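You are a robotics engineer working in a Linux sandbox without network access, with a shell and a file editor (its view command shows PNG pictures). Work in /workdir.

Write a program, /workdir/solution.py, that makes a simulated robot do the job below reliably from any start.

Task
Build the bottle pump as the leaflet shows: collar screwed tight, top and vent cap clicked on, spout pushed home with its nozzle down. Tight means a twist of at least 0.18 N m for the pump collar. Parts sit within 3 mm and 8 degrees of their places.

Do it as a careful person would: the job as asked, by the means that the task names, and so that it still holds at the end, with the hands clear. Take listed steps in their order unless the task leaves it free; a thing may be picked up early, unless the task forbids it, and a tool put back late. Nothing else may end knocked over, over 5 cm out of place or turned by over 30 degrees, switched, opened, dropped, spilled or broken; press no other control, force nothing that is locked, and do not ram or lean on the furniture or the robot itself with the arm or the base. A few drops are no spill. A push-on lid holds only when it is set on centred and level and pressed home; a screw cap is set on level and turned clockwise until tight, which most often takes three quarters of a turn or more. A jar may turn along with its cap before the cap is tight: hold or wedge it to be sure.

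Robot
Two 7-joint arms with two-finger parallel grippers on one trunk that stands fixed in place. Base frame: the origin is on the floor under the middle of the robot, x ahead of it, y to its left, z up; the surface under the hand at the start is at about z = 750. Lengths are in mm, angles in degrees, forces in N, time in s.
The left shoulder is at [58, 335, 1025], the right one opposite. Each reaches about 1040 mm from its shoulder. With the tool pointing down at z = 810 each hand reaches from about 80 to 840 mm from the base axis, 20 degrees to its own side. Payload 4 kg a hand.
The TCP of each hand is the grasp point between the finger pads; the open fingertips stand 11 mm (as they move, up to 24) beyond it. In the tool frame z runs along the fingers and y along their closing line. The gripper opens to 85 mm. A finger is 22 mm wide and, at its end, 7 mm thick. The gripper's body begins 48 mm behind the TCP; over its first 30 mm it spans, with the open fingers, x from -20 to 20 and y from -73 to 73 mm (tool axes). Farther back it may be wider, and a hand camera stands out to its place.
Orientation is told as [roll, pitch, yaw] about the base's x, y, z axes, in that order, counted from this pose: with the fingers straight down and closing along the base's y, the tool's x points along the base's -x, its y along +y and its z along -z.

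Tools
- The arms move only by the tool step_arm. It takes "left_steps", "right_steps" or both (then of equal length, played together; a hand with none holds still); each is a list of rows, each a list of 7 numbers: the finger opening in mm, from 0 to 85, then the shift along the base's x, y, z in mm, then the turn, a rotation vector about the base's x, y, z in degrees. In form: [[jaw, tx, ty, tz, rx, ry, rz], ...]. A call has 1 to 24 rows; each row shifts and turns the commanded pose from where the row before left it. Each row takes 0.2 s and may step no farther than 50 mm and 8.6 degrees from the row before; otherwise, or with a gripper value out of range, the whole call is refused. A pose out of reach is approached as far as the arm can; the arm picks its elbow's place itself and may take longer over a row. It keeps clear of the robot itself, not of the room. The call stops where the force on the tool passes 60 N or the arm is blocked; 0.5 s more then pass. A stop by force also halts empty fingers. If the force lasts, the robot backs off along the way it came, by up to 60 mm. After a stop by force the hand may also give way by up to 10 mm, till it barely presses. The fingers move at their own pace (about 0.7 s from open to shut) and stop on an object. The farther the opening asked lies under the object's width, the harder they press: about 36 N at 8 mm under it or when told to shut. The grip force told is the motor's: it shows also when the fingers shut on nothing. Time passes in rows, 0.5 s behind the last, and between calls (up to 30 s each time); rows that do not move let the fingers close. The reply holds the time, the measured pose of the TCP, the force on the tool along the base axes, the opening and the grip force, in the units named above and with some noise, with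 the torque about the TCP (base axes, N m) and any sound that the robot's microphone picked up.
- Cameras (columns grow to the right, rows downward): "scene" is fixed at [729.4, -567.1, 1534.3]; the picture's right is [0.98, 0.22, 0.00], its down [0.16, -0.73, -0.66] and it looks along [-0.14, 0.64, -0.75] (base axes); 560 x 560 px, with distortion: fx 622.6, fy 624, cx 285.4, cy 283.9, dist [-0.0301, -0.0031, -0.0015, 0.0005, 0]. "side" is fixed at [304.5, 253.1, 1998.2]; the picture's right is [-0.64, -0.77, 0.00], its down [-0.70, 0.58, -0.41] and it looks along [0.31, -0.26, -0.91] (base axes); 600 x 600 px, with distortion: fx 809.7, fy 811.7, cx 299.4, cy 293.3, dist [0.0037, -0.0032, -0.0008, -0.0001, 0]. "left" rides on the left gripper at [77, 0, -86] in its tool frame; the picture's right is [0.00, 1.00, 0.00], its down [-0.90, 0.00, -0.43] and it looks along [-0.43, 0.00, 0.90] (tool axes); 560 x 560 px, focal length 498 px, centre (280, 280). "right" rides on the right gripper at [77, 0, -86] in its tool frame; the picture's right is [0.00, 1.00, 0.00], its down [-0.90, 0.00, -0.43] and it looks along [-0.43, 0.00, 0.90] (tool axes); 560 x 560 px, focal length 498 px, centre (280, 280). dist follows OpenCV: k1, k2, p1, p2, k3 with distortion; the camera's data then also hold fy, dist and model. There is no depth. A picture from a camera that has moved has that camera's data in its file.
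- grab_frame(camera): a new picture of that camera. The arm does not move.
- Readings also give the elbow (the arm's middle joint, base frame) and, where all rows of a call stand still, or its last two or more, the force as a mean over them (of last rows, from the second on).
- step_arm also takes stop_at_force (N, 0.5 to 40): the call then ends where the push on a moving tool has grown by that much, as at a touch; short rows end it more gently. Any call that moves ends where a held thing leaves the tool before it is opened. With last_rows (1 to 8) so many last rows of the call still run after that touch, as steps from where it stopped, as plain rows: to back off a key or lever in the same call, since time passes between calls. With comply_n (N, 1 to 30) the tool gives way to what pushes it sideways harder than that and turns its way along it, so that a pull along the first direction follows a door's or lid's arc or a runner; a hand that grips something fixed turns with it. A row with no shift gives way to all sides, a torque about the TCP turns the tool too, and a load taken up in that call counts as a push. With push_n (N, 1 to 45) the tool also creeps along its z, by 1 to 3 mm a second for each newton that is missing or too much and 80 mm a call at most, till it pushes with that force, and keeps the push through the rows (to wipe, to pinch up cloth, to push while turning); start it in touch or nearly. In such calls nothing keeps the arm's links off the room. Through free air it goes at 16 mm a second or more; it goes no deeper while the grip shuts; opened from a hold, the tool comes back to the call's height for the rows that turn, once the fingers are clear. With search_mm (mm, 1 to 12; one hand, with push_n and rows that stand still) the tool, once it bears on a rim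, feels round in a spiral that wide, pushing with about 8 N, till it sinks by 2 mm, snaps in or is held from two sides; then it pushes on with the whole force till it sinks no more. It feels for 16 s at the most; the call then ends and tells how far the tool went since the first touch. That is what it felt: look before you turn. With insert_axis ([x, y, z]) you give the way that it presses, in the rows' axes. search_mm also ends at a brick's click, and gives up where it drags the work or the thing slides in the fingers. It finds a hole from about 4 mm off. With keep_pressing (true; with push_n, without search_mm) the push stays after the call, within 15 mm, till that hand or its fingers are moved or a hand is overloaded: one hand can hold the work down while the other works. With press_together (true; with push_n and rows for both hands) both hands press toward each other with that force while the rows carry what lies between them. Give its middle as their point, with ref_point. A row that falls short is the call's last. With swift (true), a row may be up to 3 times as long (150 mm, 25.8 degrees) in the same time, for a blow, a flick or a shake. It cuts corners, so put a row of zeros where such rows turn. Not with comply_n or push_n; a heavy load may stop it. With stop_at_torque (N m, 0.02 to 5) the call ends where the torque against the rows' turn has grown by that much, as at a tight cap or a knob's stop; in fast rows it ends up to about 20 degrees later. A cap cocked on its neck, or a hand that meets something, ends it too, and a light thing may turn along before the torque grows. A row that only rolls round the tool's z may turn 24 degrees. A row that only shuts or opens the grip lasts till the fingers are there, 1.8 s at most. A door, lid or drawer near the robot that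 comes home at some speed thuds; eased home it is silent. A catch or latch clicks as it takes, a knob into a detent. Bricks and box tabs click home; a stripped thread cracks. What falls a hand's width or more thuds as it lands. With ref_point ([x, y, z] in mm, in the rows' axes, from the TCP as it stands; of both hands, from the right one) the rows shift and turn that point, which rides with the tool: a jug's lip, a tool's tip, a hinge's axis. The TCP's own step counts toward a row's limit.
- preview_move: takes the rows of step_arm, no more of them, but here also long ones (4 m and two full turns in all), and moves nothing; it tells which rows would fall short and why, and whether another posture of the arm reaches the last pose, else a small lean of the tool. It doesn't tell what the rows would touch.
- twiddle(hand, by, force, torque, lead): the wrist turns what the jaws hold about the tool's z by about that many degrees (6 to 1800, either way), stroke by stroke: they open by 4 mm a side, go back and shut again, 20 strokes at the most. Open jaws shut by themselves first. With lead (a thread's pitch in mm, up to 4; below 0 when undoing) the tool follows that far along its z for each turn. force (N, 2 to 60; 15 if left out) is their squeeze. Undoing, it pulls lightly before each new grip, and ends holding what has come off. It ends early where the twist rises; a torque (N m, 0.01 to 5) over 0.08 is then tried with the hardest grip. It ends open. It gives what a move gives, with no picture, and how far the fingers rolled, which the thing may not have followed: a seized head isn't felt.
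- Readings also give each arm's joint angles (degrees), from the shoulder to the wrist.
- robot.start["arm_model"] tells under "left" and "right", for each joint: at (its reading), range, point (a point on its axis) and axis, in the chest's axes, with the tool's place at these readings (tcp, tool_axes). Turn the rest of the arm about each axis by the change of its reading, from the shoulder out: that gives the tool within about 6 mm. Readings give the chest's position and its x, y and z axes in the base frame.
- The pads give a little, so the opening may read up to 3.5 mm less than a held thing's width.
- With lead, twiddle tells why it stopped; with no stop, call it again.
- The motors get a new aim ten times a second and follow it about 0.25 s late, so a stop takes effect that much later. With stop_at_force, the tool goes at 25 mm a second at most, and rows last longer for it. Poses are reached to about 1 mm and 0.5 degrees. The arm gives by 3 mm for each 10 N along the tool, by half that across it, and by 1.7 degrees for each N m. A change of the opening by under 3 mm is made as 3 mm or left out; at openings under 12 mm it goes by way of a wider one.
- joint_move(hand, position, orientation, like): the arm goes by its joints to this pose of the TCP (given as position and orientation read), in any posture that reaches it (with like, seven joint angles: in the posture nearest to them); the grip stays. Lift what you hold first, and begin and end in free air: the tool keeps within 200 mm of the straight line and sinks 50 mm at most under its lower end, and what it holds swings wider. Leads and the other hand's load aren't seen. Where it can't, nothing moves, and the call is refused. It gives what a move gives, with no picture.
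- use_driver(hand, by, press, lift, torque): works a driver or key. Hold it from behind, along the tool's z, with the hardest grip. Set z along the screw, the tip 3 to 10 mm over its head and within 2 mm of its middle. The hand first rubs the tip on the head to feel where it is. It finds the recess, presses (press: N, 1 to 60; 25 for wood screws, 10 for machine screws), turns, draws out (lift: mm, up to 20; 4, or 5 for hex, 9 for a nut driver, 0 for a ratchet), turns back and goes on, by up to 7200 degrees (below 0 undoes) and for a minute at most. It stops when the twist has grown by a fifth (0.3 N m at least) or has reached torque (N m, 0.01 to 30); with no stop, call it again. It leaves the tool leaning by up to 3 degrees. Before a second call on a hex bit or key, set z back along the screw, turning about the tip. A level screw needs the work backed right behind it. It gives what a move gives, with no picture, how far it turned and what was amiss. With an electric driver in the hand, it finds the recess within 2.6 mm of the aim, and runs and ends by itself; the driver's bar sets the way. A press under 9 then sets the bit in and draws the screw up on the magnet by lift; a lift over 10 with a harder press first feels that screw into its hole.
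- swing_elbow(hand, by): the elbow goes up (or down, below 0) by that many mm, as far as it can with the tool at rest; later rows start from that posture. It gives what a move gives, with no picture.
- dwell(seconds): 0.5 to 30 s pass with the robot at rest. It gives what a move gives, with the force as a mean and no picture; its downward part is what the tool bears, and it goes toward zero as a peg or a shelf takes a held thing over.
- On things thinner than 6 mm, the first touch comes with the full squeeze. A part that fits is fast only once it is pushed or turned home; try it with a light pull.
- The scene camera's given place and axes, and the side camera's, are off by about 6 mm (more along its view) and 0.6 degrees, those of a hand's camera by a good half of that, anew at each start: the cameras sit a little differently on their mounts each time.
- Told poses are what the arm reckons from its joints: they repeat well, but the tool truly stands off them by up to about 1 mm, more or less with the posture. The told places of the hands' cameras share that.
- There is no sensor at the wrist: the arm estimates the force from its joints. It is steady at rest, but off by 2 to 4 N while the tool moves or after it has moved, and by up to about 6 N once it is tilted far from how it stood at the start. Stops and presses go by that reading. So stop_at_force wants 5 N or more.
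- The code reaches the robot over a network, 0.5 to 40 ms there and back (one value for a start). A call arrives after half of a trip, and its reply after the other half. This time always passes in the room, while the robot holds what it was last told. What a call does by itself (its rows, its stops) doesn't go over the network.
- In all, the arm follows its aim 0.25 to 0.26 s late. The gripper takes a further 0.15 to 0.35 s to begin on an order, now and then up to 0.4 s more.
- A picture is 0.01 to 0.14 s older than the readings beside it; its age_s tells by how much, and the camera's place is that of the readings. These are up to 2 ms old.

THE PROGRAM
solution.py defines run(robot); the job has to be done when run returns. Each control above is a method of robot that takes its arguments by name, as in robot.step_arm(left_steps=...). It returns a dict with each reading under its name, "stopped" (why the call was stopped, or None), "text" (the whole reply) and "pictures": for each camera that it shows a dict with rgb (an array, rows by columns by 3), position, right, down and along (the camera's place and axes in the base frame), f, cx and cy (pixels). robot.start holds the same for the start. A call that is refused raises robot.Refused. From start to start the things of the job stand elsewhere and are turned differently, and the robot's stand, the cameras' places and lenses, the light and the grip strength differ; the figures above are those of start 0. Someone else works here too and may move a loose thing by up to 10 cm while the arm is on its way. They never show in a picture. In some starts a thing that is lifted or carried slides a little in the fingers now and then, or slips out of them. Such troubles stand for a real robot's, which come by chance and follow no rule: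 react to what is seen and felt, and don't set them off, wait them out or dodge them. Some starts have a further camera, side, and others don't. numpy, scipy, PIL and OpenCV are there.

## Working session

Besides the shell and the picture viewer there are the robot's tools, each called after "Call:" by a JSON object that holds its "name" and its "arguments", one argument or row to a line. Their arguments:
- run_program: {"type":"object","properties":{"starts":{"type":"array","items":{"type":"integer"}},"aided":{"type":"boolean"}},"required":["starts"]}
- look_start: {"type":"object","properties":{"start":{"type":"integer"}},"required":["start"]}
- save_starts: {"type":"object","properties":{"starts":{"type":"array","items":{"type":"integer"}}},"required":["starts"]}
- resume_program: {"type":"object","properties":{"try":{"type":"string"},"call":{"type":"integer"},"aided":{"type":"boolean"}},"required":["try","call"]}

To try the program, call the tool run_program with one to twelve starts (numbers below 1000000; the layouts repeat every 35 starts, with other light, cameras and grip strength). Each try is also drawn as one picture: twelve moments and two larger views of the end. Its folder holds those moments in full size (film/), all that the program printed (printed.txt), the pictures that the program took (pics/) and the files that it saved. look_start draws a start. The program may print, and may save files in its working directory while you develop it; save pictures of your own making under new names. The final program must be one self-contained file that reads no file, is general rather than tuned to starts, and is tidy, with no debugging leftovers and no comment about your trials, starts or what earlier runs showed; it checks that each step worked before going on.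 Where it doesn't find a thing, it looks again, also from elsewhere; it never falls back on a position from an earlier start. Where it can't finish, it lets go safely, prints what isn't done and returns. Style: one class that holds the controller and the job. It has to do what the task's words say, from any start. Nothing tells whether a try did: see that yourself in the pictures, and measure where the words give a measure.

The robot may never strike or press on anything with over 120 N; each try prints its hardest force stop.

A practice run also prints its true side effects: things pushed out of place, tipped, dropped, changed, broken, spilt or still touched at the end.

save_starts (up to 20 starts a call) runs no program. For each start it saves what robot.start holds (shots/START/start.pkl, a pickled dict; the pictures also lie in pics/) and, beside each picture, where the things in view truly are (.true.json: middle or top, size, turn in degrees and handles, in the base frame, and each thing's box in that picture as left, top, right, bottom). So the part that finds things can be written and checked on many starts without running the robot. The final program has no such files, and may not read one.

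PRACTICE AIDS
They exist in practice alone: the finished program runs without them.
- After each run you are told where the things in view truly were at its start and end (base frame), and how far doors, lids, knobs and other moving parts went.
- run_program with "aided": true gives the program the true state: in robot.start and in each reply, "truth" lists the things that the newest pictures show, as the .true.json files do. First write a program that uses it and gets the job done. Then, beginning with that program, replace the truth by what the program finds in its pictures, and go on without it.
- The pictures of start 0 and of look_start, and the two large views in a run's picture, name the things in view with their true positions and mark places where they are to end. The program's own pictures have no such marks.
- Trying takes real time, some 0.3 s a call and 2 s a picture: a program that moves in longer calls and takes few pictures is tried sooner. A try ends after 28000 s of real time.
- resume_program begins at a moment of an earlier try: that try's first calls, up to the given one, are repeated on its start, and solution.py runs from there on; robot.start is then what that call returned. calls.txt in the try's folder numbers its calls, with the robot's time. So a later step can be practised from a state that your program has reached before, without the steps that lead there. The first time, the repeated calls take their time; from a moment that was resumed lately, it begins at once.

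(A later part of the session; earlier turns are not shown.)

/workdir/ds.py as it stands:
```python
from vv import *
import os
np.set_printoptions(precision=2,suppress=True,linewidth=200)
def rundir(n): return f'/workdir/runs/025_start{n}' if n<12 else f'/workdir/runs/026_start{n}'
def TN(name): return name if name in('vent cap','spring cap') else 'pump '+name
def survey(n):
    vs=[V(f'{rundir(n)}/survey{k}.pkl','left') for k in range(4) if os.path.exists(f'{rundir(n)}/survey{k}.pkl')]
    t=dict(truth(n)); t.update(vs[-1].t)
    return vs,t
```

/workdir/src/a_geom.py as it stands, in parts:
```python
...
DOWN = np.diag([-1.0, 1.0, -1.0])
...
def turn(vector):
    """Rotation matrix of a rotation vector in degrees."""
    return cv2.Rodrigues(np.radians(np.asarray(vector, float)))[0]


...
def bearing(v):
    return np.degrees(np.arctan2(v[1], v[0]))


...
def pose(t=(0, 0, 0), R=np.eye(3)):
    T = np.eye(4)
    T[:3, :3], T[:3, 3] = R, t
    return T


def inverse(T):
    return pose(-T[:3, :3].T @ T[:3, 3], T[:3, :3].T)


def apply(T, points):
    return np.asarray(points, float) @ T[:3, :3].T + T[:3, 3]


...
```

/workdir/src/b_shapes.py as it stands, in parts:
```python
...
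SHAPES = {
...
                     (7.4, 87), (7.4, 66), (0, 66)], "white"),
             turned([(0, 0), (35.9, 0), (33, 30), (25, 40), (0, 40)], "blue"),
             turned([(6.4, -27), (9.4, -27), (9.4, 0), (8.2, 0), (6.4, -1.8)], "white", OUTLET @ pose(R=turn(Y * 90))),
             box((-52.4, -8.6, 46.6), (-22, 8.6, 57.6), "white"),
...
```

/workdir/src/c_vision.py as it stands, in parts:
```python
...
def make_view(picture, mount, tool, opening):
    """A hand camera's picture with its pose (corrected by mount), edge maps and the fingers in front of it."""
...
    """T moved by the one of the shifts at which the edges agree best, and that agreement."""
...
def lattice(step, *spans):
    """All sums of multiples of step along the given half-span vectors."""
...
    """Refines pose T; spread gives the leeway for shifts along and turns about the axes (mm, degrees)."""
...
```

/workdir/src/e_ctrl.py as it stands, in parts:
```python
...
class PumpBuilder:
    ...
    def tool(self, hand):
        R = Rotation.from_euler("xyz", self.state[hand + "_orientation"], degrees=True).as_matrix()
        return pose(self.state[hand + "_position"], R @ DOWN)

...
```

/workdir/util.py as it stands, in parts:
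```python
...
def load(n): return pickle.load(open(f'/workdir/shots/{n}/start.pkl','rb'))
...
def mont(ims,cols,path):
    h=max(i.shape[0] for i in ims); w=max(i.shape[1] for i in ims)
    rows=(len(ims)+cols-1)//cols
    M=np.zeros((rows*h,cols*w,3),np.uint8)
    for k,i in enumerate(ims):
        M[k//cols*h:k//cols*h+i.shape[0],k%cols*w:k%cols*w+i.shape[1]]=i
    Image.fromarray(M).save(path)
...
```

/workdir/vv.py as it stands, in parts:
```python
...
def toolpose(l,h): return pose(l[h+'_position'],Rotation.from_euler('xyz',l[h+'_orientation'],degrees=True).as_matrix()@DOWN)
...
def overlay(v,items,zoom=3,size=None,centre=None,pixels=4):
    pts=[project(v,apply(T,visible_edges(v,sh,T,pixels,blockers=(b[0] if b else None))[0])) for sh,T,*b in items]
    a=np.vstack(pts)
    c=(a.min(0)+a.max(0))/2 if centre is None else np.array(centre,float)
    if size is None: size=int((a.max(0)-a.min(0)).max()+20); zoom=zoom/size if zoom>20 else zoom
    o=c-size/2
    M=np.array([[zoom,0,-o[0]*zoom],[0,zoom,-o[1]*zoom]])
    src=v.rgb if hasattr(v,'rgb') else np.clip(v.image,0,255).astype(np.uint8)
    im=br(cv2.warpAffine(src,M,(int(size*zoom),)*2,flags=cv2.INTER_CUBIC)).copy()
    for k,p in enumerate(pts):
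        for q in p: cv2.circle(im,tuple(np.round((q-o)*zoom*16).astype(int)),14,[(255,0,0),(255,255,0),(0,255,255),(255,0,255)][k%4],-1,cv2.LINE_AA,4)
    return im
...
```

View /workdir/runs/029_start1/film.png

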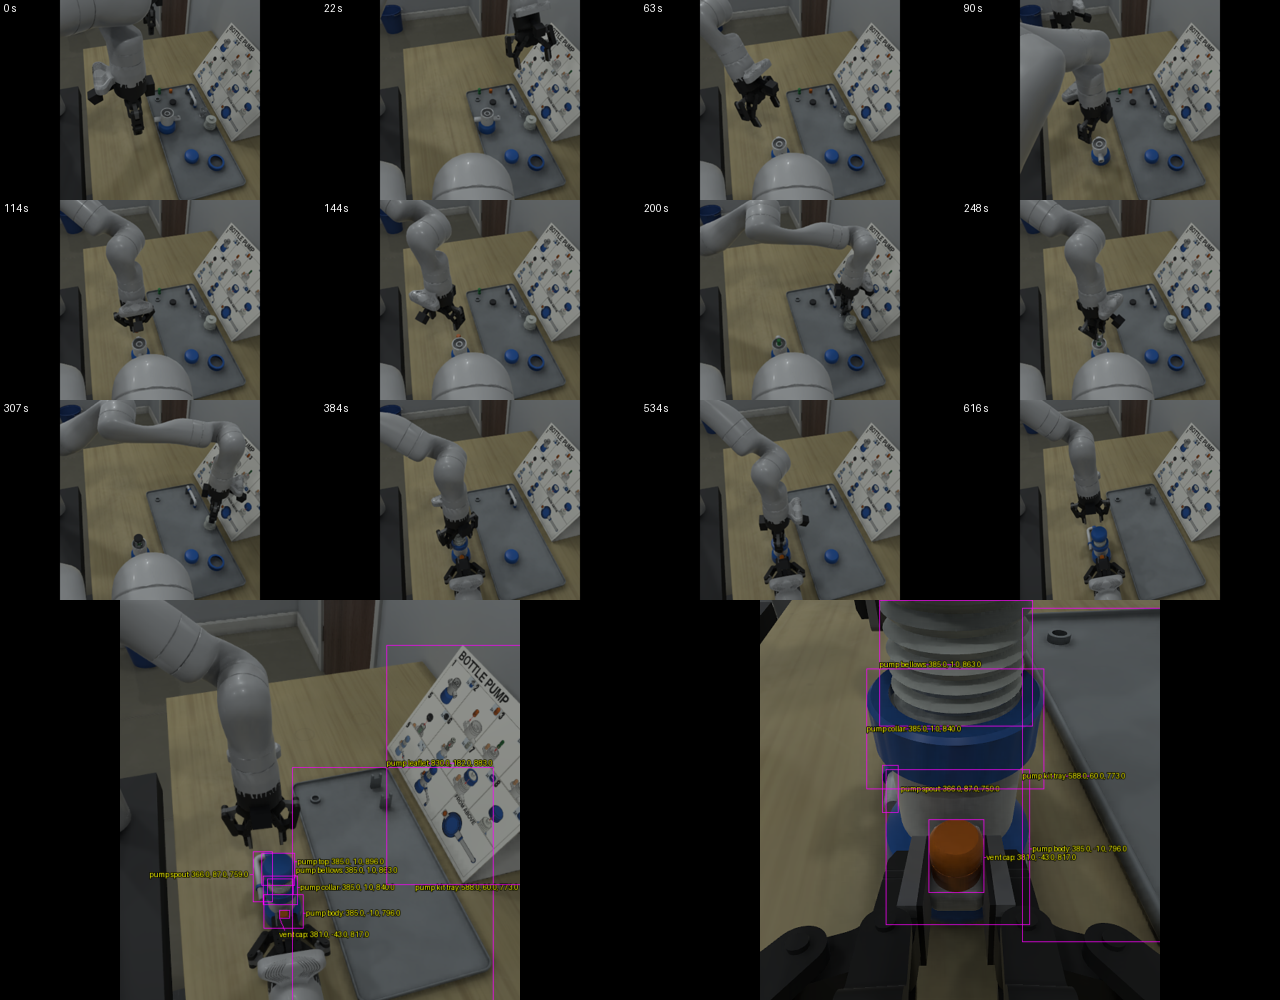

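```bash
cd /workdir; cat > dv.py <<'E'
from ds import *
def D(run,start,k):
    d=pk(glob.glob(f'/workdir/runs/*{run}_start{start}')[0]+f'/p{k:03d}.pkl'); p=d['p']; p['rgb']=cv2.imdecode(p['rgb'],1); h=d['hand']
    v=make_view(p,d['mount'][h],toolpose(d['l'],h),d['l'][h+'_gripper_width']); v.rgb=p['rgb']; v.l=d['l']; v.t=d['tr']; v.places=d['places']; v.fitted=d['fitted']; v.load=d['load']; v.hand=h
    return v
def pumpshape(fitted):
    shape=list(SHAPES['body'])
    for name,T in fitted.items(): shape+=[Record(**{**vars(s),'frame':T@s.frame}) for s in SHAPES[name] if name!='spring']
    return shape
def full(v,size=560,pump=True):
    it=[]
    if pump and 'body' in v.places: it.append((pumpshape(v.fitted),v.places['body']))
    if v.load: it.append((SHAPES[v.load['name']],v.tool@v.load['pose']))
    try: return overlay(v,it,size/560,560,(280,280),7)
    except Exception: return cv2.resize(br(v.rgb),(size,size))
E
cat > /tmp/m.py <<'E'
from dv import *
ims=[full(D(29,1,k),520) for k in (57,58,60,26,28,30)]
mont(ims,3,'v/a.png')
E
./py /tmp/m.py
```

```text
(no output)
```

View /workdir/v/a.png

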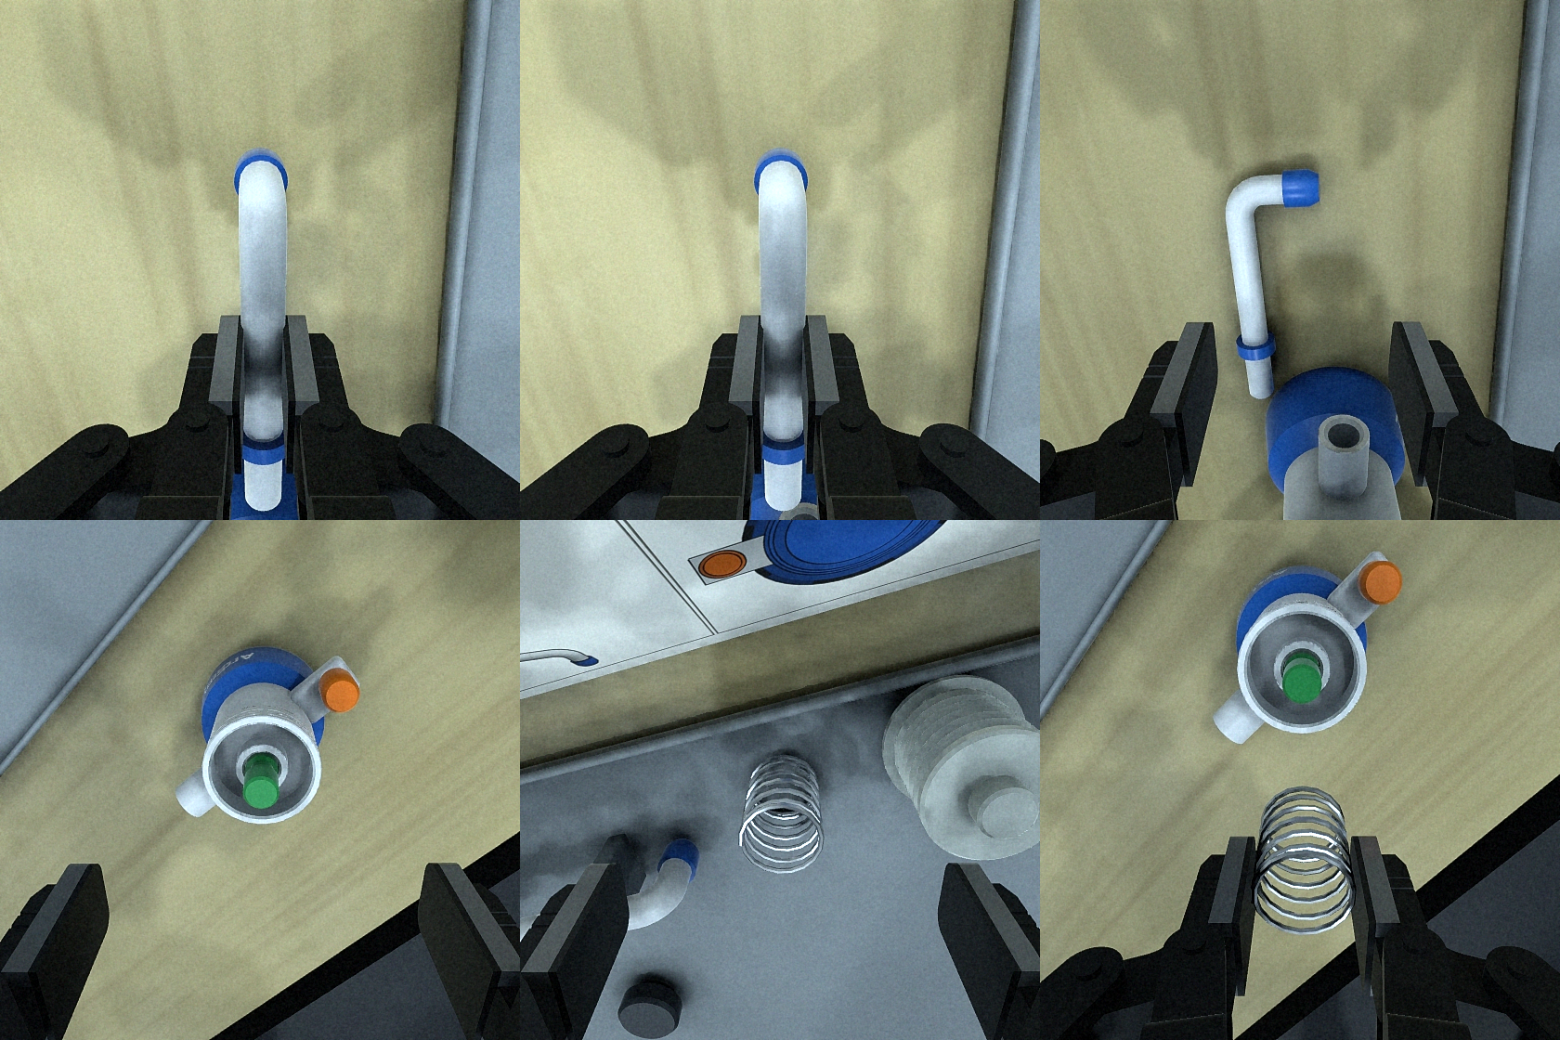

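```bash
cd /workdir; sed -i 's/blockers=(b\[0\] if b else None)/blockers=(b[0] if b else ())/' vv.py; cat > /tmp/m.py <<'E'
from dv import *
vs=[D(29,1,k) for k in (27,28)]; S=SHAPES['spring']; t=vs[1].t['pump spring']; print(t)
T0=pose([675.4,125,755])
for ph in range(0,360,30):
    T,a=best_shift(vs,S,T0@pose(R=turn(Z*ph)),lattice(.5,X*2,Y*2)); T,q=fit(vs,S,T,[2,2,0,0,0,15],pivot=(0,0,20)); print(ph,round(a,2),round(q,2),T[:3,3],round(bearing(T[:3,0])))
    if ph==0 or q>best[0]: best=(q,T)
T=best[1]; ims=[overlay(v,[(S,T)],380) for v in vs]
import re
v=D(29,1,29); H=v.load['pose'].copy(); H=H@inverse(vs[1].places['spring'])
pk29=D(29,1,29)
for k in (29,30,32,33,35):
    v=D(29,1,k); c=apply(inverse(v.tool),v.t['pump spring']['centre']); 
    res=[]
    for ph in range(0,360,30):
      for tilt in range(-9,10,3):
        R=v.tool[:3,:3]@turn(Y*tilt)@DOWN@turn(Z*ph); T=pose(apply(v.tool,c)-R[:,2]*20,R)
        T,a=best_shift([v],S,T,lattice(.5,v.tool[:3,0]*2,v.tool[:3,1]*1.5),2.5); res.append((a,ph,tilt,T))
    res.sort(key=lambda r:-r[0]); out=[]
    for a,ph,tilt,T in res[:3]:
        T,q=fit([v],S,T,[2,1,.5,1.5,3,10],v.tool[:3,:3],(0,0,26)); H=inverse(v.tool)@T; out.append((round(a,2),round(q,2),ph,tilt,(apply(H,Z*20)-c).round(1),np.degrees(H[:2,2]).round(1)))
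    print(k,v.t['pump spring']['tilt'],v.l['left_orientation'],*out,sep='\n   ')
    ims.append(overlay(v,[(S,fit([v],S,res[0][3],[2,1,.5,1.5,3,10],v.tool[:3,:3],(0,0,26))[0])],380))
mont(ims,4,'v/a.png')
E
./py /tmp/m.py | sed 's/np.float64//g; s/array//g'
```

```text
{'name': 'pump spring', 'centre': [675.0, 125.0, 775.0], 'size': [29.0, 29.0, 40.0], 'yaw': 82.0, 'tilt': 0, 'foot_top_z': [755.0, 795.0]}
0 0.4 0.64 [675.74 124.9  755.  ] 11
30 0.41 0.64 [675.51 124.75 755.  ] 30
60 0.41 0.64 [675.38 125.03 755.  ] 55
90 0.41 0.65 [675.16 124.99 755.  ] 81
120 0.41 0.64 [674.86 125.   755.  ] 122
150 0.41 0.66 [674.64 124.99 755.  ] 157
180 0.41 0.66 [674.37 125.01 755.  ] 179
210 0.4 0.62 [675.91 124.77 755.  ] -145
240 0.41 0.62 [674.28 124.82 755.  ] -125
270 0.41 0.63 [674.97 125.1  755.  ] -81
300 0.41 0.64 [674.95 125.12 755.  ] -54
330 0.41 0.65 [674.68 125.15 755.  ] -31
29
   3
   [-0.1, -0.2, 131.0]
   ((0.44), (0.65), 330, 0, ([-0.7, -0.3,  0.3]), ([-0.4,  0.1]))
   ((0.44), (0.68), 330, 3, ([-0.8, -0.2,  0.5]), ([-3. ,  0.4]))
   ((0.44), (0.6), 90, -3, ([-2. , -0.2,  0.2]), ([ 3.2, -0.4]))
30
   1
   [0.1, -0.4, 131.1]
   ((0.46), (0.6), 120, -9, ([-1.7,  0.1,  0.1]), ([9. , 0.3]))
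   ((0.46), (0.62), 120, -6, ([-1. ,  0.1,  0. ]), ([ 4.9, -0.1]))
   ((0.46), (0.62), 90, -9, ([0.3, 0.1, 0.3]), ([ 9.2, -0.1]))
32
   3
   [-0.2, -0.4, 130.8]
   ((0.49), (0.61), 120, -9, ([-1.5, -0.2,  0.1]), ([9.9, 0.6]))
   ((0.49), (0.61), 90, -9, ([-1.7, -0.2,  0.1]), ([ 8.7, -0.2]))
   ((0.49), (0.61), 60, -9, ([-0.7,  0. ,  0. ]), ([ 8.5, -0.4]))
33
   6
   [0.2, -0.2, 131.1]
   ((0.5), (0.6), 120, -9, ([-1.1, -0.5,  0.2]), ([ 9. , -0.5]))
   ((0.5), (0.67), 330, -9, ([-0.5, -0.6,  0.5]), ([8. , 0.1]))
   ((0.5), (0.62), 90, -9, ([-1. , -0.6,  0.4]), ([8.4, 0.1]))
35
   8
   [0.1, 0.0, 131.0]
   ((0.51), (0.72), 330, -9, ([-0.5, -0.7,  0.5]), ([ 8.4, -0. ]))
   ((0.51), (0.67), 120, -9, ([-0.2, -0.6,  0.5]), ([ 8.9, -0.3]))
   ((0.51), (0.7), 0, -9, ([-0.9, -0.7,  0.3]), ([ 8.6, -0. ]))
```

View /workdir/v/a.png

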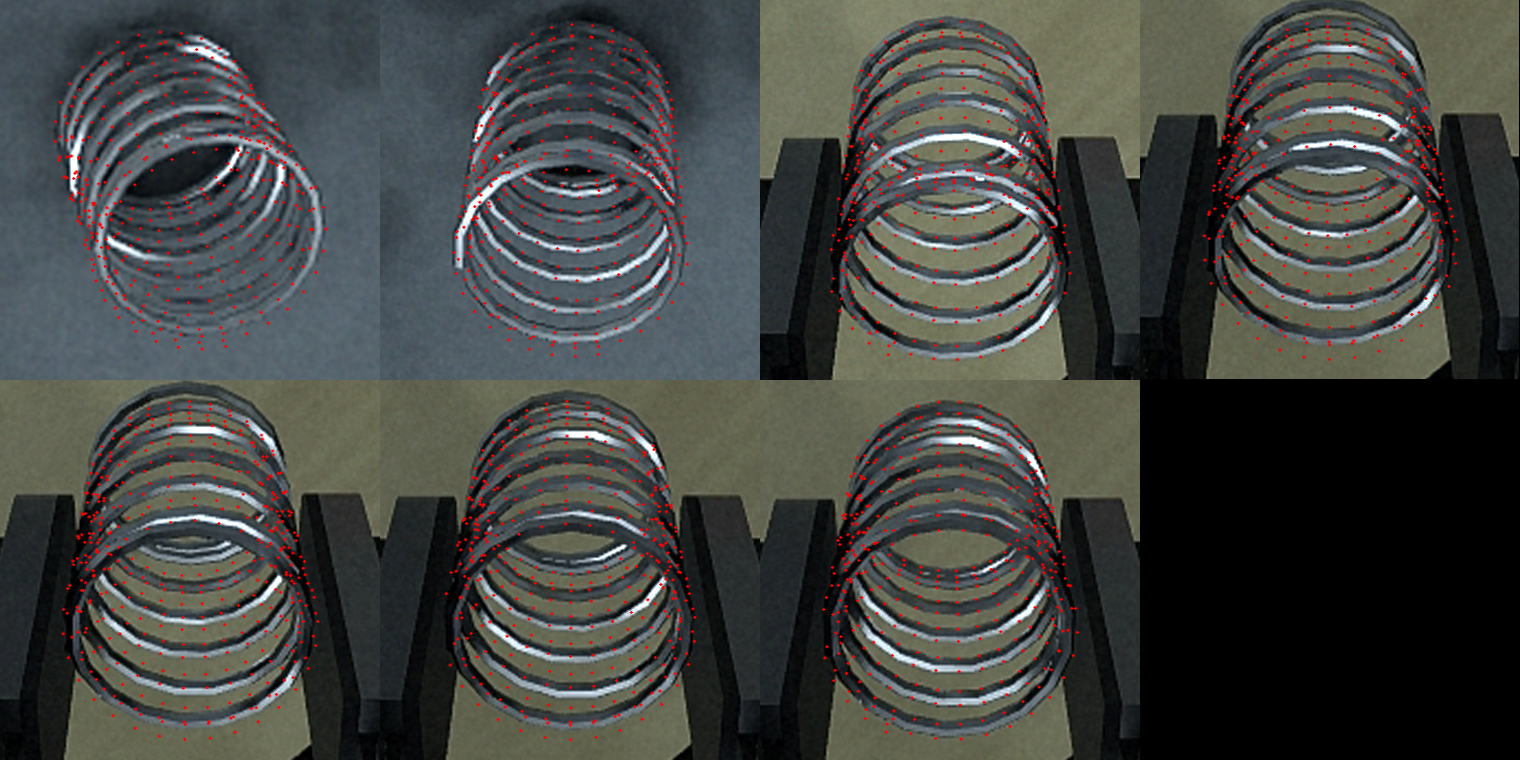

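```bash
cd /workdir; ls; wc -l src/*; cat b.sh lg py; cat devrun.py
```

```text
H.pkl
M1.pkl
__pycache__
all.txt
b.sh
dev.py
devrun.py
ds.py
dv.py
e1.py
e10.py
e11.py
e12.py
e13.py
e14.py
e15.py
e2.py
e3.py
e4.py
e5.py
e6.py
e7.py
e8.py
e9.py
ev1.py
ex.py
lg
pics
py
runs
shots
solution.py
src
start0
t1.py
t2.py
t3.py
util.py
v
vv.py
xlib.py
   75 src/a_geom.py
  157 src/b_shapes.py
  173 src/c_vision.py
  264 src/d_find.py
  660 src/e_ctrl.py
    2 src/z_run.py
 1331 total
#!/bin/bash
cd /workdir; cat src/[a-y]_*.py devrun.py "$@" > solution.py; python3 -m py_compile solution.py
#!/bin/bash
# lg run start [from-pattern] : condensed log
f=$(ls -d /workdir/runs/*$1_start$2)/log.txt
sed -n "/${3:-STEP}/,/${4:-ZZZZ}/p" $f | grep -v -e 'no route' -e 'changed by as much' -e 'heard snap' -e 'torque grew' | sed 's/ \+/ /g; s/\[ /[/g' | cut -c1-150
#!/bin/bash
cd /workdir; PYTHONPATH=$PYTHONPATH:/workdir python3 "$@"
import pickle,time,sys
np.set_printoptions(suppress=True,linewidth=200)
_S=None; _LOG=[]
def TN(name): return name if name in('vent cap','spring cap') else 'pump '+name
def note(*a,T=None,truth=None,picture=False):
    s=_S; out=[f'{x:.2f}' if isinstance(x,(float,np.floating)) else str(x) for x in a]
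    if T is not None and TN(a[1]) in s.tr:
        t=s.tr[TN(a[1])]; out.append('err %s tilt %.0f/%d'%((apply(T,middle(a[1]))-t['centre']).round(1),angle(T[:3,2],Z),t['tilt']))
    elif T is not None: out.append('at %s tilt %.0f'%(apply(T,middle(a[1])).round(),angle(T[:3,2],Z)))
    if truth and TN(truth) in s.tr: out.append(str((s.tr[TN(truth)]['foot_top_z'],s.tr[TN(truth)]['yaw'])))
    line=f"[{s.ncall} p{s.npic} {s.state['time_s']:.0f}s] "+' '.join(out)
    open('log.txt','a').write(line+'\n')
    if a[0] in('TROUBLE','HEARD'): print(line[:150])
class Dev(PumpBuilder):
    def __init__(s,robot):
        super().__init__(robot); s.tr={k['name']:k for k in robot.start.get('truth') or []}; s.ncall=0; s.npic=0
    def call(s,control,**a):
        r=super().call(control,**a); s.ncall+=1
        for k in s.state.get('truth') or []: s.tr[k['name']]=k
        if r: note('   stop',r[:110])
        if s.state.get('heard'): note('   heard',s.state['heard'])
        return r
    def can_play(s,h,steps):
        ok=super().can_play(h,steps); s.ncall+=bool(steps)
        if not ok: note('   no route',h)
        return ok
    def look(s,hand):
        v=super().look(hand); s.npic+=1
        p=dict(s.state['pictures'][hand]); p['rgb']=cv2.imencode('.png',p['rgb'])[1]
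        pickle.dump(dict(p=p,hand=hand,l={k:x for k,x in s.state.items() if k!='pictures'},tr=s.tr,mount=s.mount,places=s.places,fitted=s.fitted,load=s.load and vars(s.load)),open(f'p{s.npic:03d}.pkl','wb'))
        return v
def run(robot):
    global _S
    _S=Dev(robot); t=time.time(); _S.build(); print('calls',_S.ncall,'pics',_S.npic,'real %.0f cpu %.0f'%(time.time()-t,time.process_time()))
```

```bash
cd /workdir; cat src/a_geom.py src/b_shapes.py src/c_vision.py
```

```text
"""Builds the bottle pump with two arms, guided by the cameras on the hands."""
from functools import lru_cache, partial
from types import SimpleNamespace as Record

import cv2
import numpy as np
from scipy.optimize import least_squares
from scipy.spatial.transform import Rotation

X, Y, Z = np.eye(3)
DOWN = np.diag([-1.0, 1.0, -1.0])
TABLE = 750.2
WORKSPACE = ((200, -550), (1000, 650))


# ------------------------------------------------------------------ geometry

def unit(v):
    return v / (np.linalg.norm(v, axis=-1, keepdims=True) + 1e-12)


def turn(vector):
    """Rotation matrix of a rotation vector in degrees."""
    return cv2.Rodrigues(np.radians(np.asarray(vector, float)))[0]


def turn_of(R):
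    return Rotation.from_matrix(R).as_rotvec(degrees=True)


def angle(a, b):
    return np.degrees(np.arccos(np.clip(unit(a) @ unit(b), -1, 1)))


def swing(a, b):
    """The least rotation that takes direction a to direction b."""
    return turn(unit(np.cross(a, b)) * angle(a, b))


def bearing(v):
    return np.degrees(np.arctan2(v[1], v[0]))


def wrap(degrees):
    return (degrees + 180) % 360 - 180


def pose(t=(0, 0, 0), R=np.eye(3)):
    T = np.eye(4)
    T[:3, :3], T[:3, 3] = R, t
    return T


def inverse(T):
    return pose(-T[:3, :3].T @ T[:3, 3], T[:3, :3].T)


def apply(T, points):
    return np.asarray(points, float) @ T[:3, :3].T + T[:3, 3]


def shifted(T, by):
    return pose(T[:3, 3] + by, T[:3, :3])


def tool_axes(yaw, lean=0.0, roll=0.0):
    """Fingers down and the camera toward -x, then rolled, leaned about the closing line and yawed."""
    return turn(Z * yaw) @ turn(Y * lean) @ turn(X * roll) @ DOWN


def fingertip(opening):
    """How far the fingertips stand beyond the TCP; the fingers swing on 57 mm links."""
    return np.sqrt(57.15 ** 2 - (opening / 2 - 5) ** 2) - 32.6


# -------------------------------------------------------------------- shapes
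# A shape is a list of solids (turned profiles and boxes), each with its own frame and colour.

CELL = 0.2


def turned(profile, colour, frame=pose(), ends=True):
    """Solid of revolution about z; the closed (r, z) profile runs counter-clockwise."""
    p = np.array(profile, float)
    low = np.array([0, p[:, 1].min() - 1])
    size = ((p.max(0) + 1 - low) / CELL).astype(int) + 2
    grid = np.zeros(size[::-1], np.uint8)
    cv2.fillPoly(grid, [np.round((p - low) / CELL * 16).astype(np.int32)], 1, shift=4)
    grid = cv2.erode(grid, np.ones((3, 3), np.uint8)).astype(bool)
    return Record(profile=p, low=low, grid=grid, colour=colour, frame=frame, ends=ends, wire=None)


def rod(radius, z0, z1, colour, frame=pose(), ends=True):
    return turned([(0, z0), (radius, z0), (radius, z1), (0, z1)], colour, frame, ends)


def box(low, high, colour, frame=pose()):
    return Record(profile=None, low=np.minimum(low, high), high=np.maximum(low, high), colour=colour, frame=frame, wire=None)


def coil():
    """The spring: a tube to the fingers, seven turns of wire to the eye."""
    solid = turned([(12.5, 0), (14.2, 0), (14.2, 40), (12.5, 40)], "wire")
    t = np.linspace(0, 7, 421)
    solid.wire = np.c_[13.3 * np.cos(2 * np.pi * t), 13.3 * np.sin(2 * np.pi * t),
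                       np.interp(t, [0, 1, 6, 7], [0.6, 2.1, 37.9, 39.4])]
    solid.grid[:] = False
    return solid


def contains(solid, points):
    q = apply(inverse(solid.frame), points)
    if solid.profile is None:
        return np.all((q > solid.low + CELL) & (q < solid.high - CELL), axis=-1)
    rows, cols = solid.grid.shape
    i = np.clip((q[..., 2] - solid.low[1]) / CELL + 0.5, 0, rows - 1).astype(int)
    j = np.minimum(np.hypot(q[..., 0], q[..., 1]) / CELL + 0.5, cols - 1).astype(int)
    return solid.grid[i, j]


def solid_edges(solid, eye, gap):
    """Points and tangents on the outlines and sharp creases that a solid shows to the eye."""
    points, tangents = [np.zeros((0, 3))], [np.zeros((0, 3))]

    def line(a, b):
        n = int(np.linalg.norm(b - a) / gap)
        points.append(a + np.outer((np.arange(n) + 0.5) / max(n, 1), b - a))
        tangents.append(np.tile(unit(b - a), (n, 1)))

    eye = apply(inverse(solid.frame), eye)
    if solid.wire is not None:
        every = slice(None, None, int(gap) + 1)
        middle, run = solid.wire[every], unit(np.gradient(solid.wire, axis=0))[every]
        points += [middle + s * unit(np.cross(run, eye - middle)) for s in (-0.8, 0.8)]
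        tangents += [run, run]
    elif solid.profile is None:
        for k in range(3):
            for first in (solid.low, solid.high):
                for second in (solid.low, solid.high):
                    a = np.roll([solid.low[k], first[(k + 1) % 3], second[(k + 2) % 3]], k).astype(float)
                    line(a, a + np.eye(3)[k] * (solid.high - solid.low)[k])
    else:
        p = solid.profile
        run = unit(np.roll(p, -1, 0) - p)
        normal = np.c_[run[:, 1], -run[:, 0]]
        rho, phi = np.hypot(eye[0], eye[1]) + 1e-9, np.arctan2(eye[1], eye[0])
        for k, (r, z) in enumerate(p):
            if r == 0:
                continue
            if solid.ends:
                th = np.linspace(0, 2 * np.pi, int(2 * np.pi * r / gap) + 6, endpoint=False)
                before, after = (n[0] * (rho * np.cos(th - phi) - r) + n[1] * (eye[2] - z) > 0
                                 for n in (normal[k - 1], normal[k]))
                th = th[(before != after) | (before & after & (run[k - 1] @ run[k] < 0.72))]
                points.append(np.c_[r * np.cos(th), r * np.sin(th), np.full(len(th), z)])
                tangents.append(np.c_[-np.sin(th), np.cos(th), np.zeros(len(th))])
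            if normal[k, 0] > 0.1:
                c = (r - normal[k, 1] * (eye[2] - z) / normal[k, 0]) / rho
                if abs(c) < 1:
                    for th in (phi + np.arccos(c), phi - np.arccos(c)):
                        line(*(np.array([a * np.cos(th), a * np.sin(th), b]) for a, b in (p[k], p[(k + 1) % len(p)])))
    return apply(solid.frame, np.vstack(points)), np.vstack(tangents) @ solid.frame[:3, :3].T


def solid_points(solid, gap):
    """Points all over the surface of a solid."""
    if solid.profile is None:
        spans = [np.linspace(a, b, int((b - a) / gap) + 2) for a, b in zip(solid.low, solid.high)]
        return apply(solid.frame, np.stack(np.meshgrid(*spans), -1).reshape(-1, 3))
    rings = []
    for a, b in zip(solid.profile, np.roll(solid.profile, -1, 0)):
        for r, z in np.linspace(a, b, int(np.linalg.norm(b - a) / gap) + 1, endpoint=False):
            th = np.linspace(0, 2 * np.pi, int(2 * np.pi * r / gap) + 1, endpoint=False)
            rings.append(np.c_[r * np.cos(th), r * np.sin(th), np.full(len(th), z)])
    return apply(solid.frame, np.vstack(rings))


@lru_cache(None)
def surface(name, gap=2.0):
    """Surface points of a named shape, and their colours."""
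    clouds = [solid_points(solid, gap) for solid in SHAPES[name]]
    return np.vstack(clouds), np.repeat([solid.colour for solid in SHAPES[name]], [len(c) for c in clouds])


@lru_cache(None)
def finger_shape(opening):
    """The two pads first, then boxes round the fingers and knuckles behind them."""
    a, tip = opening / 2, fingertip(opening)
    return [box((-w, s * (a + y0), tip - z0), (w, s * (a + y1), tip - z1), "dark")
            for w, y0, y1, z0, z1 in ((11, 0, 7.5, 37.5, 0), (8, 7, 15, 40, 5), (14, 2, 24, 48, 35), (20, 2, 45, 75, 42))
            for s in (-1, 1)]


def spout_shape():
    """The plug's end is the origin; the tube runs along x and the nozzle points along -z."""
    along_x = pose(R=turn(Y * 90))
    bend = [np.array([91 + 11.5 * np.sin(a), 0, 11.5 * (np.cos(a) - 1)]) for a in np.radians([0, 30, 60, 90])]
    return ([rod(5.9, 0, 91, "white", along_x), rod(9, 25, 31, "blue", along_x),
             turned([(0, -34), (5.5, -34), (7.5, -29), (7.5, -19.5), (0, -19.5)], "blue", pose((102.5, 0, 0))),
             rod(5.9, -20, -11.5, "white", pose((102.5, 0, 0)), False)]
            + [rod(5.9, -1, np.linalg.norm(b - a) + 1, "white", pose(a, swing(Z, b - a)), False)
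               for a, b in zip(bend, bend[1:])])


OUTLET = pose((50.1, 0, 58))
TRAY_FLOOR = 4.8
PEG = np.array([-44.0, 0.0, 58.0])
SHAPES = {
    "body": [turned([(0, 40), (25, 40), (25, 92), (22.4, 92), (21.4, 91), (21.4, 78), (11, 78), (11, 88), (8.4, 88),
                     (7.4, 87), (7.4, 66), (0, 66)], "white"),
             turned([(0, 0), (35.9, 0), (33, 30), (25, 40), (0, 40)], "blue"),
             turned([(6.4, -27), (9.4, -27), (9.4, 0), (8.2, 0), (6.4, -1.8)], "white", OUTLET @ pose(R=turn(Y * 90))),
             box((-52.4, -8.6, 46.6), (-22, 8.6, 57.6), "white"),
             rod(4, 0, 7, "white", pose(PEG))],
    "vent cap": [turned([(0, 9), (4.2, 9), (4.2, 0), (8, 0), (8, 15.5), (6.5, 18), (0, 18)], "orange")],
    "valve": [turned([(0, 0), (5, 0), (7, 2), (7, 11.3), (4.9, 11.3), (4.9, 20.5), (7, 20.5), (7, 31), (6, 32), (0, 32)], "green")],
    "spring": [coil()],
    "spring cap": [turned([(0, 0), (9.8, 0), (11.3, 1.5), (11.3, 6), (15, 6), (15, 14.2), (13.5, 16), (0, 16)], "dark")],
    "bellows": [turned([(0, 48), (17, 48), (17, 0), (21, 0), (21, 6), (24.5, 6), (24.5, 9), (20.5, 9), (21, 48.5),
                        (20, 50.5), (8, 50.5), (8, 56.5), (6.8, 57.7), (0, 57.7)], "white")],
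    "collar": [turned([(25.5, 0), (29, 0), (29, 16.6), (27.6, 18), (22.3, 18), (22.3, 15), (25.5, 15)], "blue")],
    "top": [turned([(0, 0), (26, 0), (26, 16), (24.8, 19.5), (22.3, 23), (12, 23.8), (0, 24)], "blue")],
    "spout": spout_shape(),
    "tray": [box((-260, -120, 0), (260, 120, TRAY_FLOOR), "grey")]
            + [box((-246, s * 117, 0), (246, s * 120, 9.7), "grey") for s in (-1, 1)]
            + [box((s * 257, -106, 0), (s * 260, 106, 9.7), "grey") for s in (-1, 1)]
            + [box((x - 3.5, 59.5, 0), (x + 3.5, 83, 45.7), "grey") for x in (-207, -140)]
            + [turned([(7.3, 0), (11.5, 0), (11.5, 17), (7.3, 17)], "grey", pose((-205, -75, 0)))],
    "leaflet": [box((-210, 0, 0), (210, 1, 328), "white", pose(R=turn(X * -36)))],
}


# -------------------------------------------------------------------- vision

def make_view(picture, mount, tool, opening):
    """A hand camera's picture with its pose (corrected by mount), edge maps and the fingers in front of it."""
    told = pose(picture["position"], np.array([picture["right"], picture["down"], picture["along"]]).T)
    image = cv2.GaussianBlur(picture["rgb"].astype(np.float32), (0, 0), 0.7)
    image *= 100 / max(np.median(image), 10)
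    return Record(image=image, camera=told @ mount, f=picture["f"], centre=np.array([picture["cx"], picture["cy"]]) - 0.5,
                  tool=tool, blockers=[(finger_shape(round(opening, 1)), tool)], maps={})


def project(view, points):
    q = (points - view.camera[:3, 3]) @ view.camera[:3, :3]
    return view.centre + view.f * q[..., :2] / np.maximum(q[..., 2:], 1)


def in_frame(view, uv, margin=3):
    return np.all((uv > margin) & (uv < np.array(view.image.shape[1::-1]) - 1 - margin), axis=-1)


def sample(image, uv):
    flat = uv.reshape(-1, 2).astype(np.float32)
    n = len(flat)
    flat = np.vstack([flat, np.zeros((-n % 1024 + 1024, 2), np.float32)]).reshape(-1, 1024, 2)
    out = cv2.remap(image, flat, None, cv2.INTER_LINEAR, borderMode=cv2.BORDER_REPLICATE)
    return out.reshape(-1, *image.shape[2:])[:n].reshape(*uv.shape[:-1], *image.shape[2:])


def hidden(points, eye, blockers):
    """Which points have one of the (shape, pose) blockers between them and the eye."""
    steps = np.r_[np.arange(0.6, 6, 0.6), np.arange(6, 100, 1.5)]
    rays = points[:, None] + unit(eye - points)[:, None] * steps[:, None]
    result = np.zeros(len(points), bool)
    for shape, T in blockers:
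        local = apply(inverse(T), rays)
        for solid in shape:
            result |= contains(solid, local).any(1)
    return result


def visible_edges(view, shape, T, pixels=5.0, blockers=()):
    """Edge points of a shape at pose T that the view sees, in the shape's frame, and their picture normals."""
    eye = view.camera[:3, 3]
    gap = pixels * np.linalg.norm(eye - T[:3, 3]) / view.f
    found = [solid_edges(solid, apply(inverse(T), eye), gap) for solid in shape]
    points, tangents = (np.vstack(part) for part in zip(*found))
    world = apply(T, points)
    uv = project(view, world)
    along = project(view, apply(T, points + 0.1 * tangents)) - uv
    keep = in_frame(view, uv)
    keep[keep] = ~hidden(world[keep], eye, [(shape, T)] + view.blockers + list(blockers))
    return points[keep], unit(along[keep])[:, ::-1] * [1, -1]


def edge_map(view, blur):
    """Colour structure tensor of the picture, relative to the local brightness."""
    if blur not in view.maps:
        level = np.log(cv2.GaussianBlur(view.image, (0, 0), 0.8) + 12)
        gx, gy = (cv2.Sobel(level, cv2.CV_32F, *d, scale=1 / 8) for d in ((1, 0), (0, 1)))
        tensor = np.dstack([(gx * gx).sum(2), (gx * gy).sum(2), (gy * gy).sum(2)])
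        size = np.sqrt(tensor[..., 0] + tensor[..., 2])
        floor = max(3 * np.median(size), 0.02)
        tensor /= (size ** 2 + floor ** 2)[..., None]
        view.maps[blur] = cv2.GaussianBlur(np.dstack([tensor[..., 0] - tensor[..., 2], 2 * tensor[..., 1]]), (0, 0), blur)
    return view.maps[blur]


def edge_agreement(view, uv, normals, blur):
    """From -1 to 1: how clearly the picture has edges at these places, lying across these normals."""
    m = sample(edge_map(view, blur), uv)
    return (m[..., 0] * (normals[:, 0] ** 2 - normals[:, 1] ** 2) + m[..., 1] * 2 * normals[:, 0] * normals[:, 1]) * in_frame(view, uv)


def best_shift(views, shape, T, shifts, blur=1.5, blockers=()):
    """T moved by the one of the shifts at which the edges agree best, and that agreement."""
    total, count = np.zeros(len(shifts)), 1e-9
    for view in views:
        points, normals = visible_edges(view, shape, T, blockers=blockers)
        total += edge_agreement(view, project(view, apply(T, points) + shifts[:, None]), normals, blur).sum(1)
        count += len(points)
    return shifted(T, shifts[np.argmax(total)]), total.max() / count


def lattice(step, *spans):
    """All sums of multiples of step along the given half-span vectors."""
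    shifts = np.zeros((1, 3))
    for span in spans:
        n = int(np.ceil(np.linalg.norm(span) / step))
        shifts = (shifts[:, None] + np.outer(np.linspace(-1, 1, 2 * n + 1), span)).reshape(-1, 3)
    return shifts


def nearest_edges(view, uv, normals, reach):
    """For each place: the offset along its normal to the likeliest edge, and how strong that is (0 to 1)."""
    offsets = np.arange(-reach - 1, reach + 1.01, 0.5)
    lines = uv[:, None] + normals[:, None] * offsets[:, None]
    side = normals[:, None, ::-1] * [1, -1]
    profile = sum(sample(view.image, lines + k * side) for k in (-1.5, 0, 1.5)) / 3
    slope = np.linalg.norm(profile[:, 2:] - profile[:, :-2], axis=2) / (profile.mean((1, 2))[:, None] + 15)
    a, b, c = slope[:, :-2], slope[:, 1:-1], slope[:, 2:]
    strength = b ** 2 / (b ** 2 + 0.05 ** 2) * (b >= a) * (b > c)
    k = np.argmax(strength * np.sqrt(b) * np.exp(-0.5 * (offsets[2:-2] / (0.7 * reach)) ** 2), axis=1)
    a, b, c, strength = (v[np.arange(len(uv)), k] for v in (a, b, c, strength))
    return offsets[2:-2][k] + 0.25 * np.clip((a - c) / np.minimum(a - 2 * b + c, -1e-9), -1, 1), strength


def adjust(groups, spread, reaches=(5, 3, 2, 2)):
    """Robust least squares of model edges against picture edges.

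    Each group is (view, shape, place, blockers); place(p) gives the shape's pose for parameters p, which
    have the prior spreads given. Returns p and the share of the model's edges that the pictures bear out.
    """
    spread = np.maximum(np.asarray(spread, float), 1e-6)
    p, support = np.zeros(len(spread)), 0.0
    for reach in reaches:
        rows, gaps, strengths = [], [], []
        for view, shape, place, blockers in groups:
            points, normals = visible_edges(view, shape, place(p), blockers=blockers)
            uv = project(view, apply(place(p), points))
            gap, strength = nearest_edges(view, uv, normals, reach)
            rows.append(np.stack([((project(view, apply(place(p + 0.01 * e), points)) - uv) * normals).sum(1) / 0.01
                                  for e in np.eye(len(p))], 1))
            gaps.append(gap)
            strengths.append(strength)
        J, gap, strength = np.vstack(rows), np.concatenate(gaps), np.concatenate(strengths)
        if len(gap) < 12:
            return p, 0.0
        step = np.zeros(len(p))
        for scale in (reach, reach / 2, reach / 3, reach / 3):
            weight = 0.5 * strength / (1 + ((gap - J @ step) / scale) ** 2) ** 2
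            step = np.linalg.solve(J.T * weight @ J + np.diag(spread ** -2), J.T * weight @ gap - p / spread ** 2)
        p = p + step
        support = np.mean(strength * np.exp(-0.5 * (gap - J @ step) ** 2))
    return p, support


def fit(views, shape, T, spread, axes=np.eye(3), pivot=(0, 0, 0), reaches=(5, 3, 2, 2), blockers=()):
    """Refines pose T; spread gives the leeway for shifts along and turns about the axes (mm, degrees)."""
    centre = apply(T, pivot)

    def place(p):
        R = turn(axes @ p[3:])
        return pose(centre - R @ centre + axes @ p[:3], R) @ T

    p, support = adjust([(view, shape, place, blockers) for view in views], spread, reaches)
    return place(p), support


def fit_mount(views, shape, T):
    """The correction of the camera's mount, the shape's pose and the support, from views of it standing near T."""
    told, mark = [view.camera for view in views], Z * 70
    seen = [project(view, apply(best_shift([view], shape, T, lattice(1, X * 14, Y * 14))[0], mark)) for view in views]

    def misfit(p):
        gaps = [project(view, apply(T, mark) + np.r_[p[3:], 0] - view.camera[:3, :3] @ p[:3]) - uv for view, uv in zip(views, seen)]
        return np.r_[np.concatenate(gaps) / 2, p / 5]

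    p = least_squares(misfit, np.zeros(5), loss="soft_l1").x
    mount, T = pose(p[:3]), shifted(T, np.r_[p[3:], 0])
    for reach in (7, 5, 4, 3, 2, 2):
        def place(p, view, k):
            shown = pose(T[:3, 3] + p[6:9] + p[10 + 3 * k:13 + 3 * k], turn(Z * p[9]) @ T[:3, :3])
            return view.camera @ inverse(pose(p[:3], turn(p[3:6]))) @ inverse(view.camera) @ shown

        for view, camera in zip(views, told):
            view.camera = camera @ mount
        groups = [(view, shape, partial(place, view=view, k=k), ()) for k, view in enumerate(views)]
        p, support = adjust(groups, [3] * 3 + [0.15] * 3 + [3, 3, 0, 3] + [0.15] * 3 * len(views), (reach,))
        mount = mount @ pose(p[:3], turn(p[3:6]))
        T = pose(T[:3, 3] + p[6:9], turn(Z * p[9]) @ T[:3, :3])
    return mount, T, support
```

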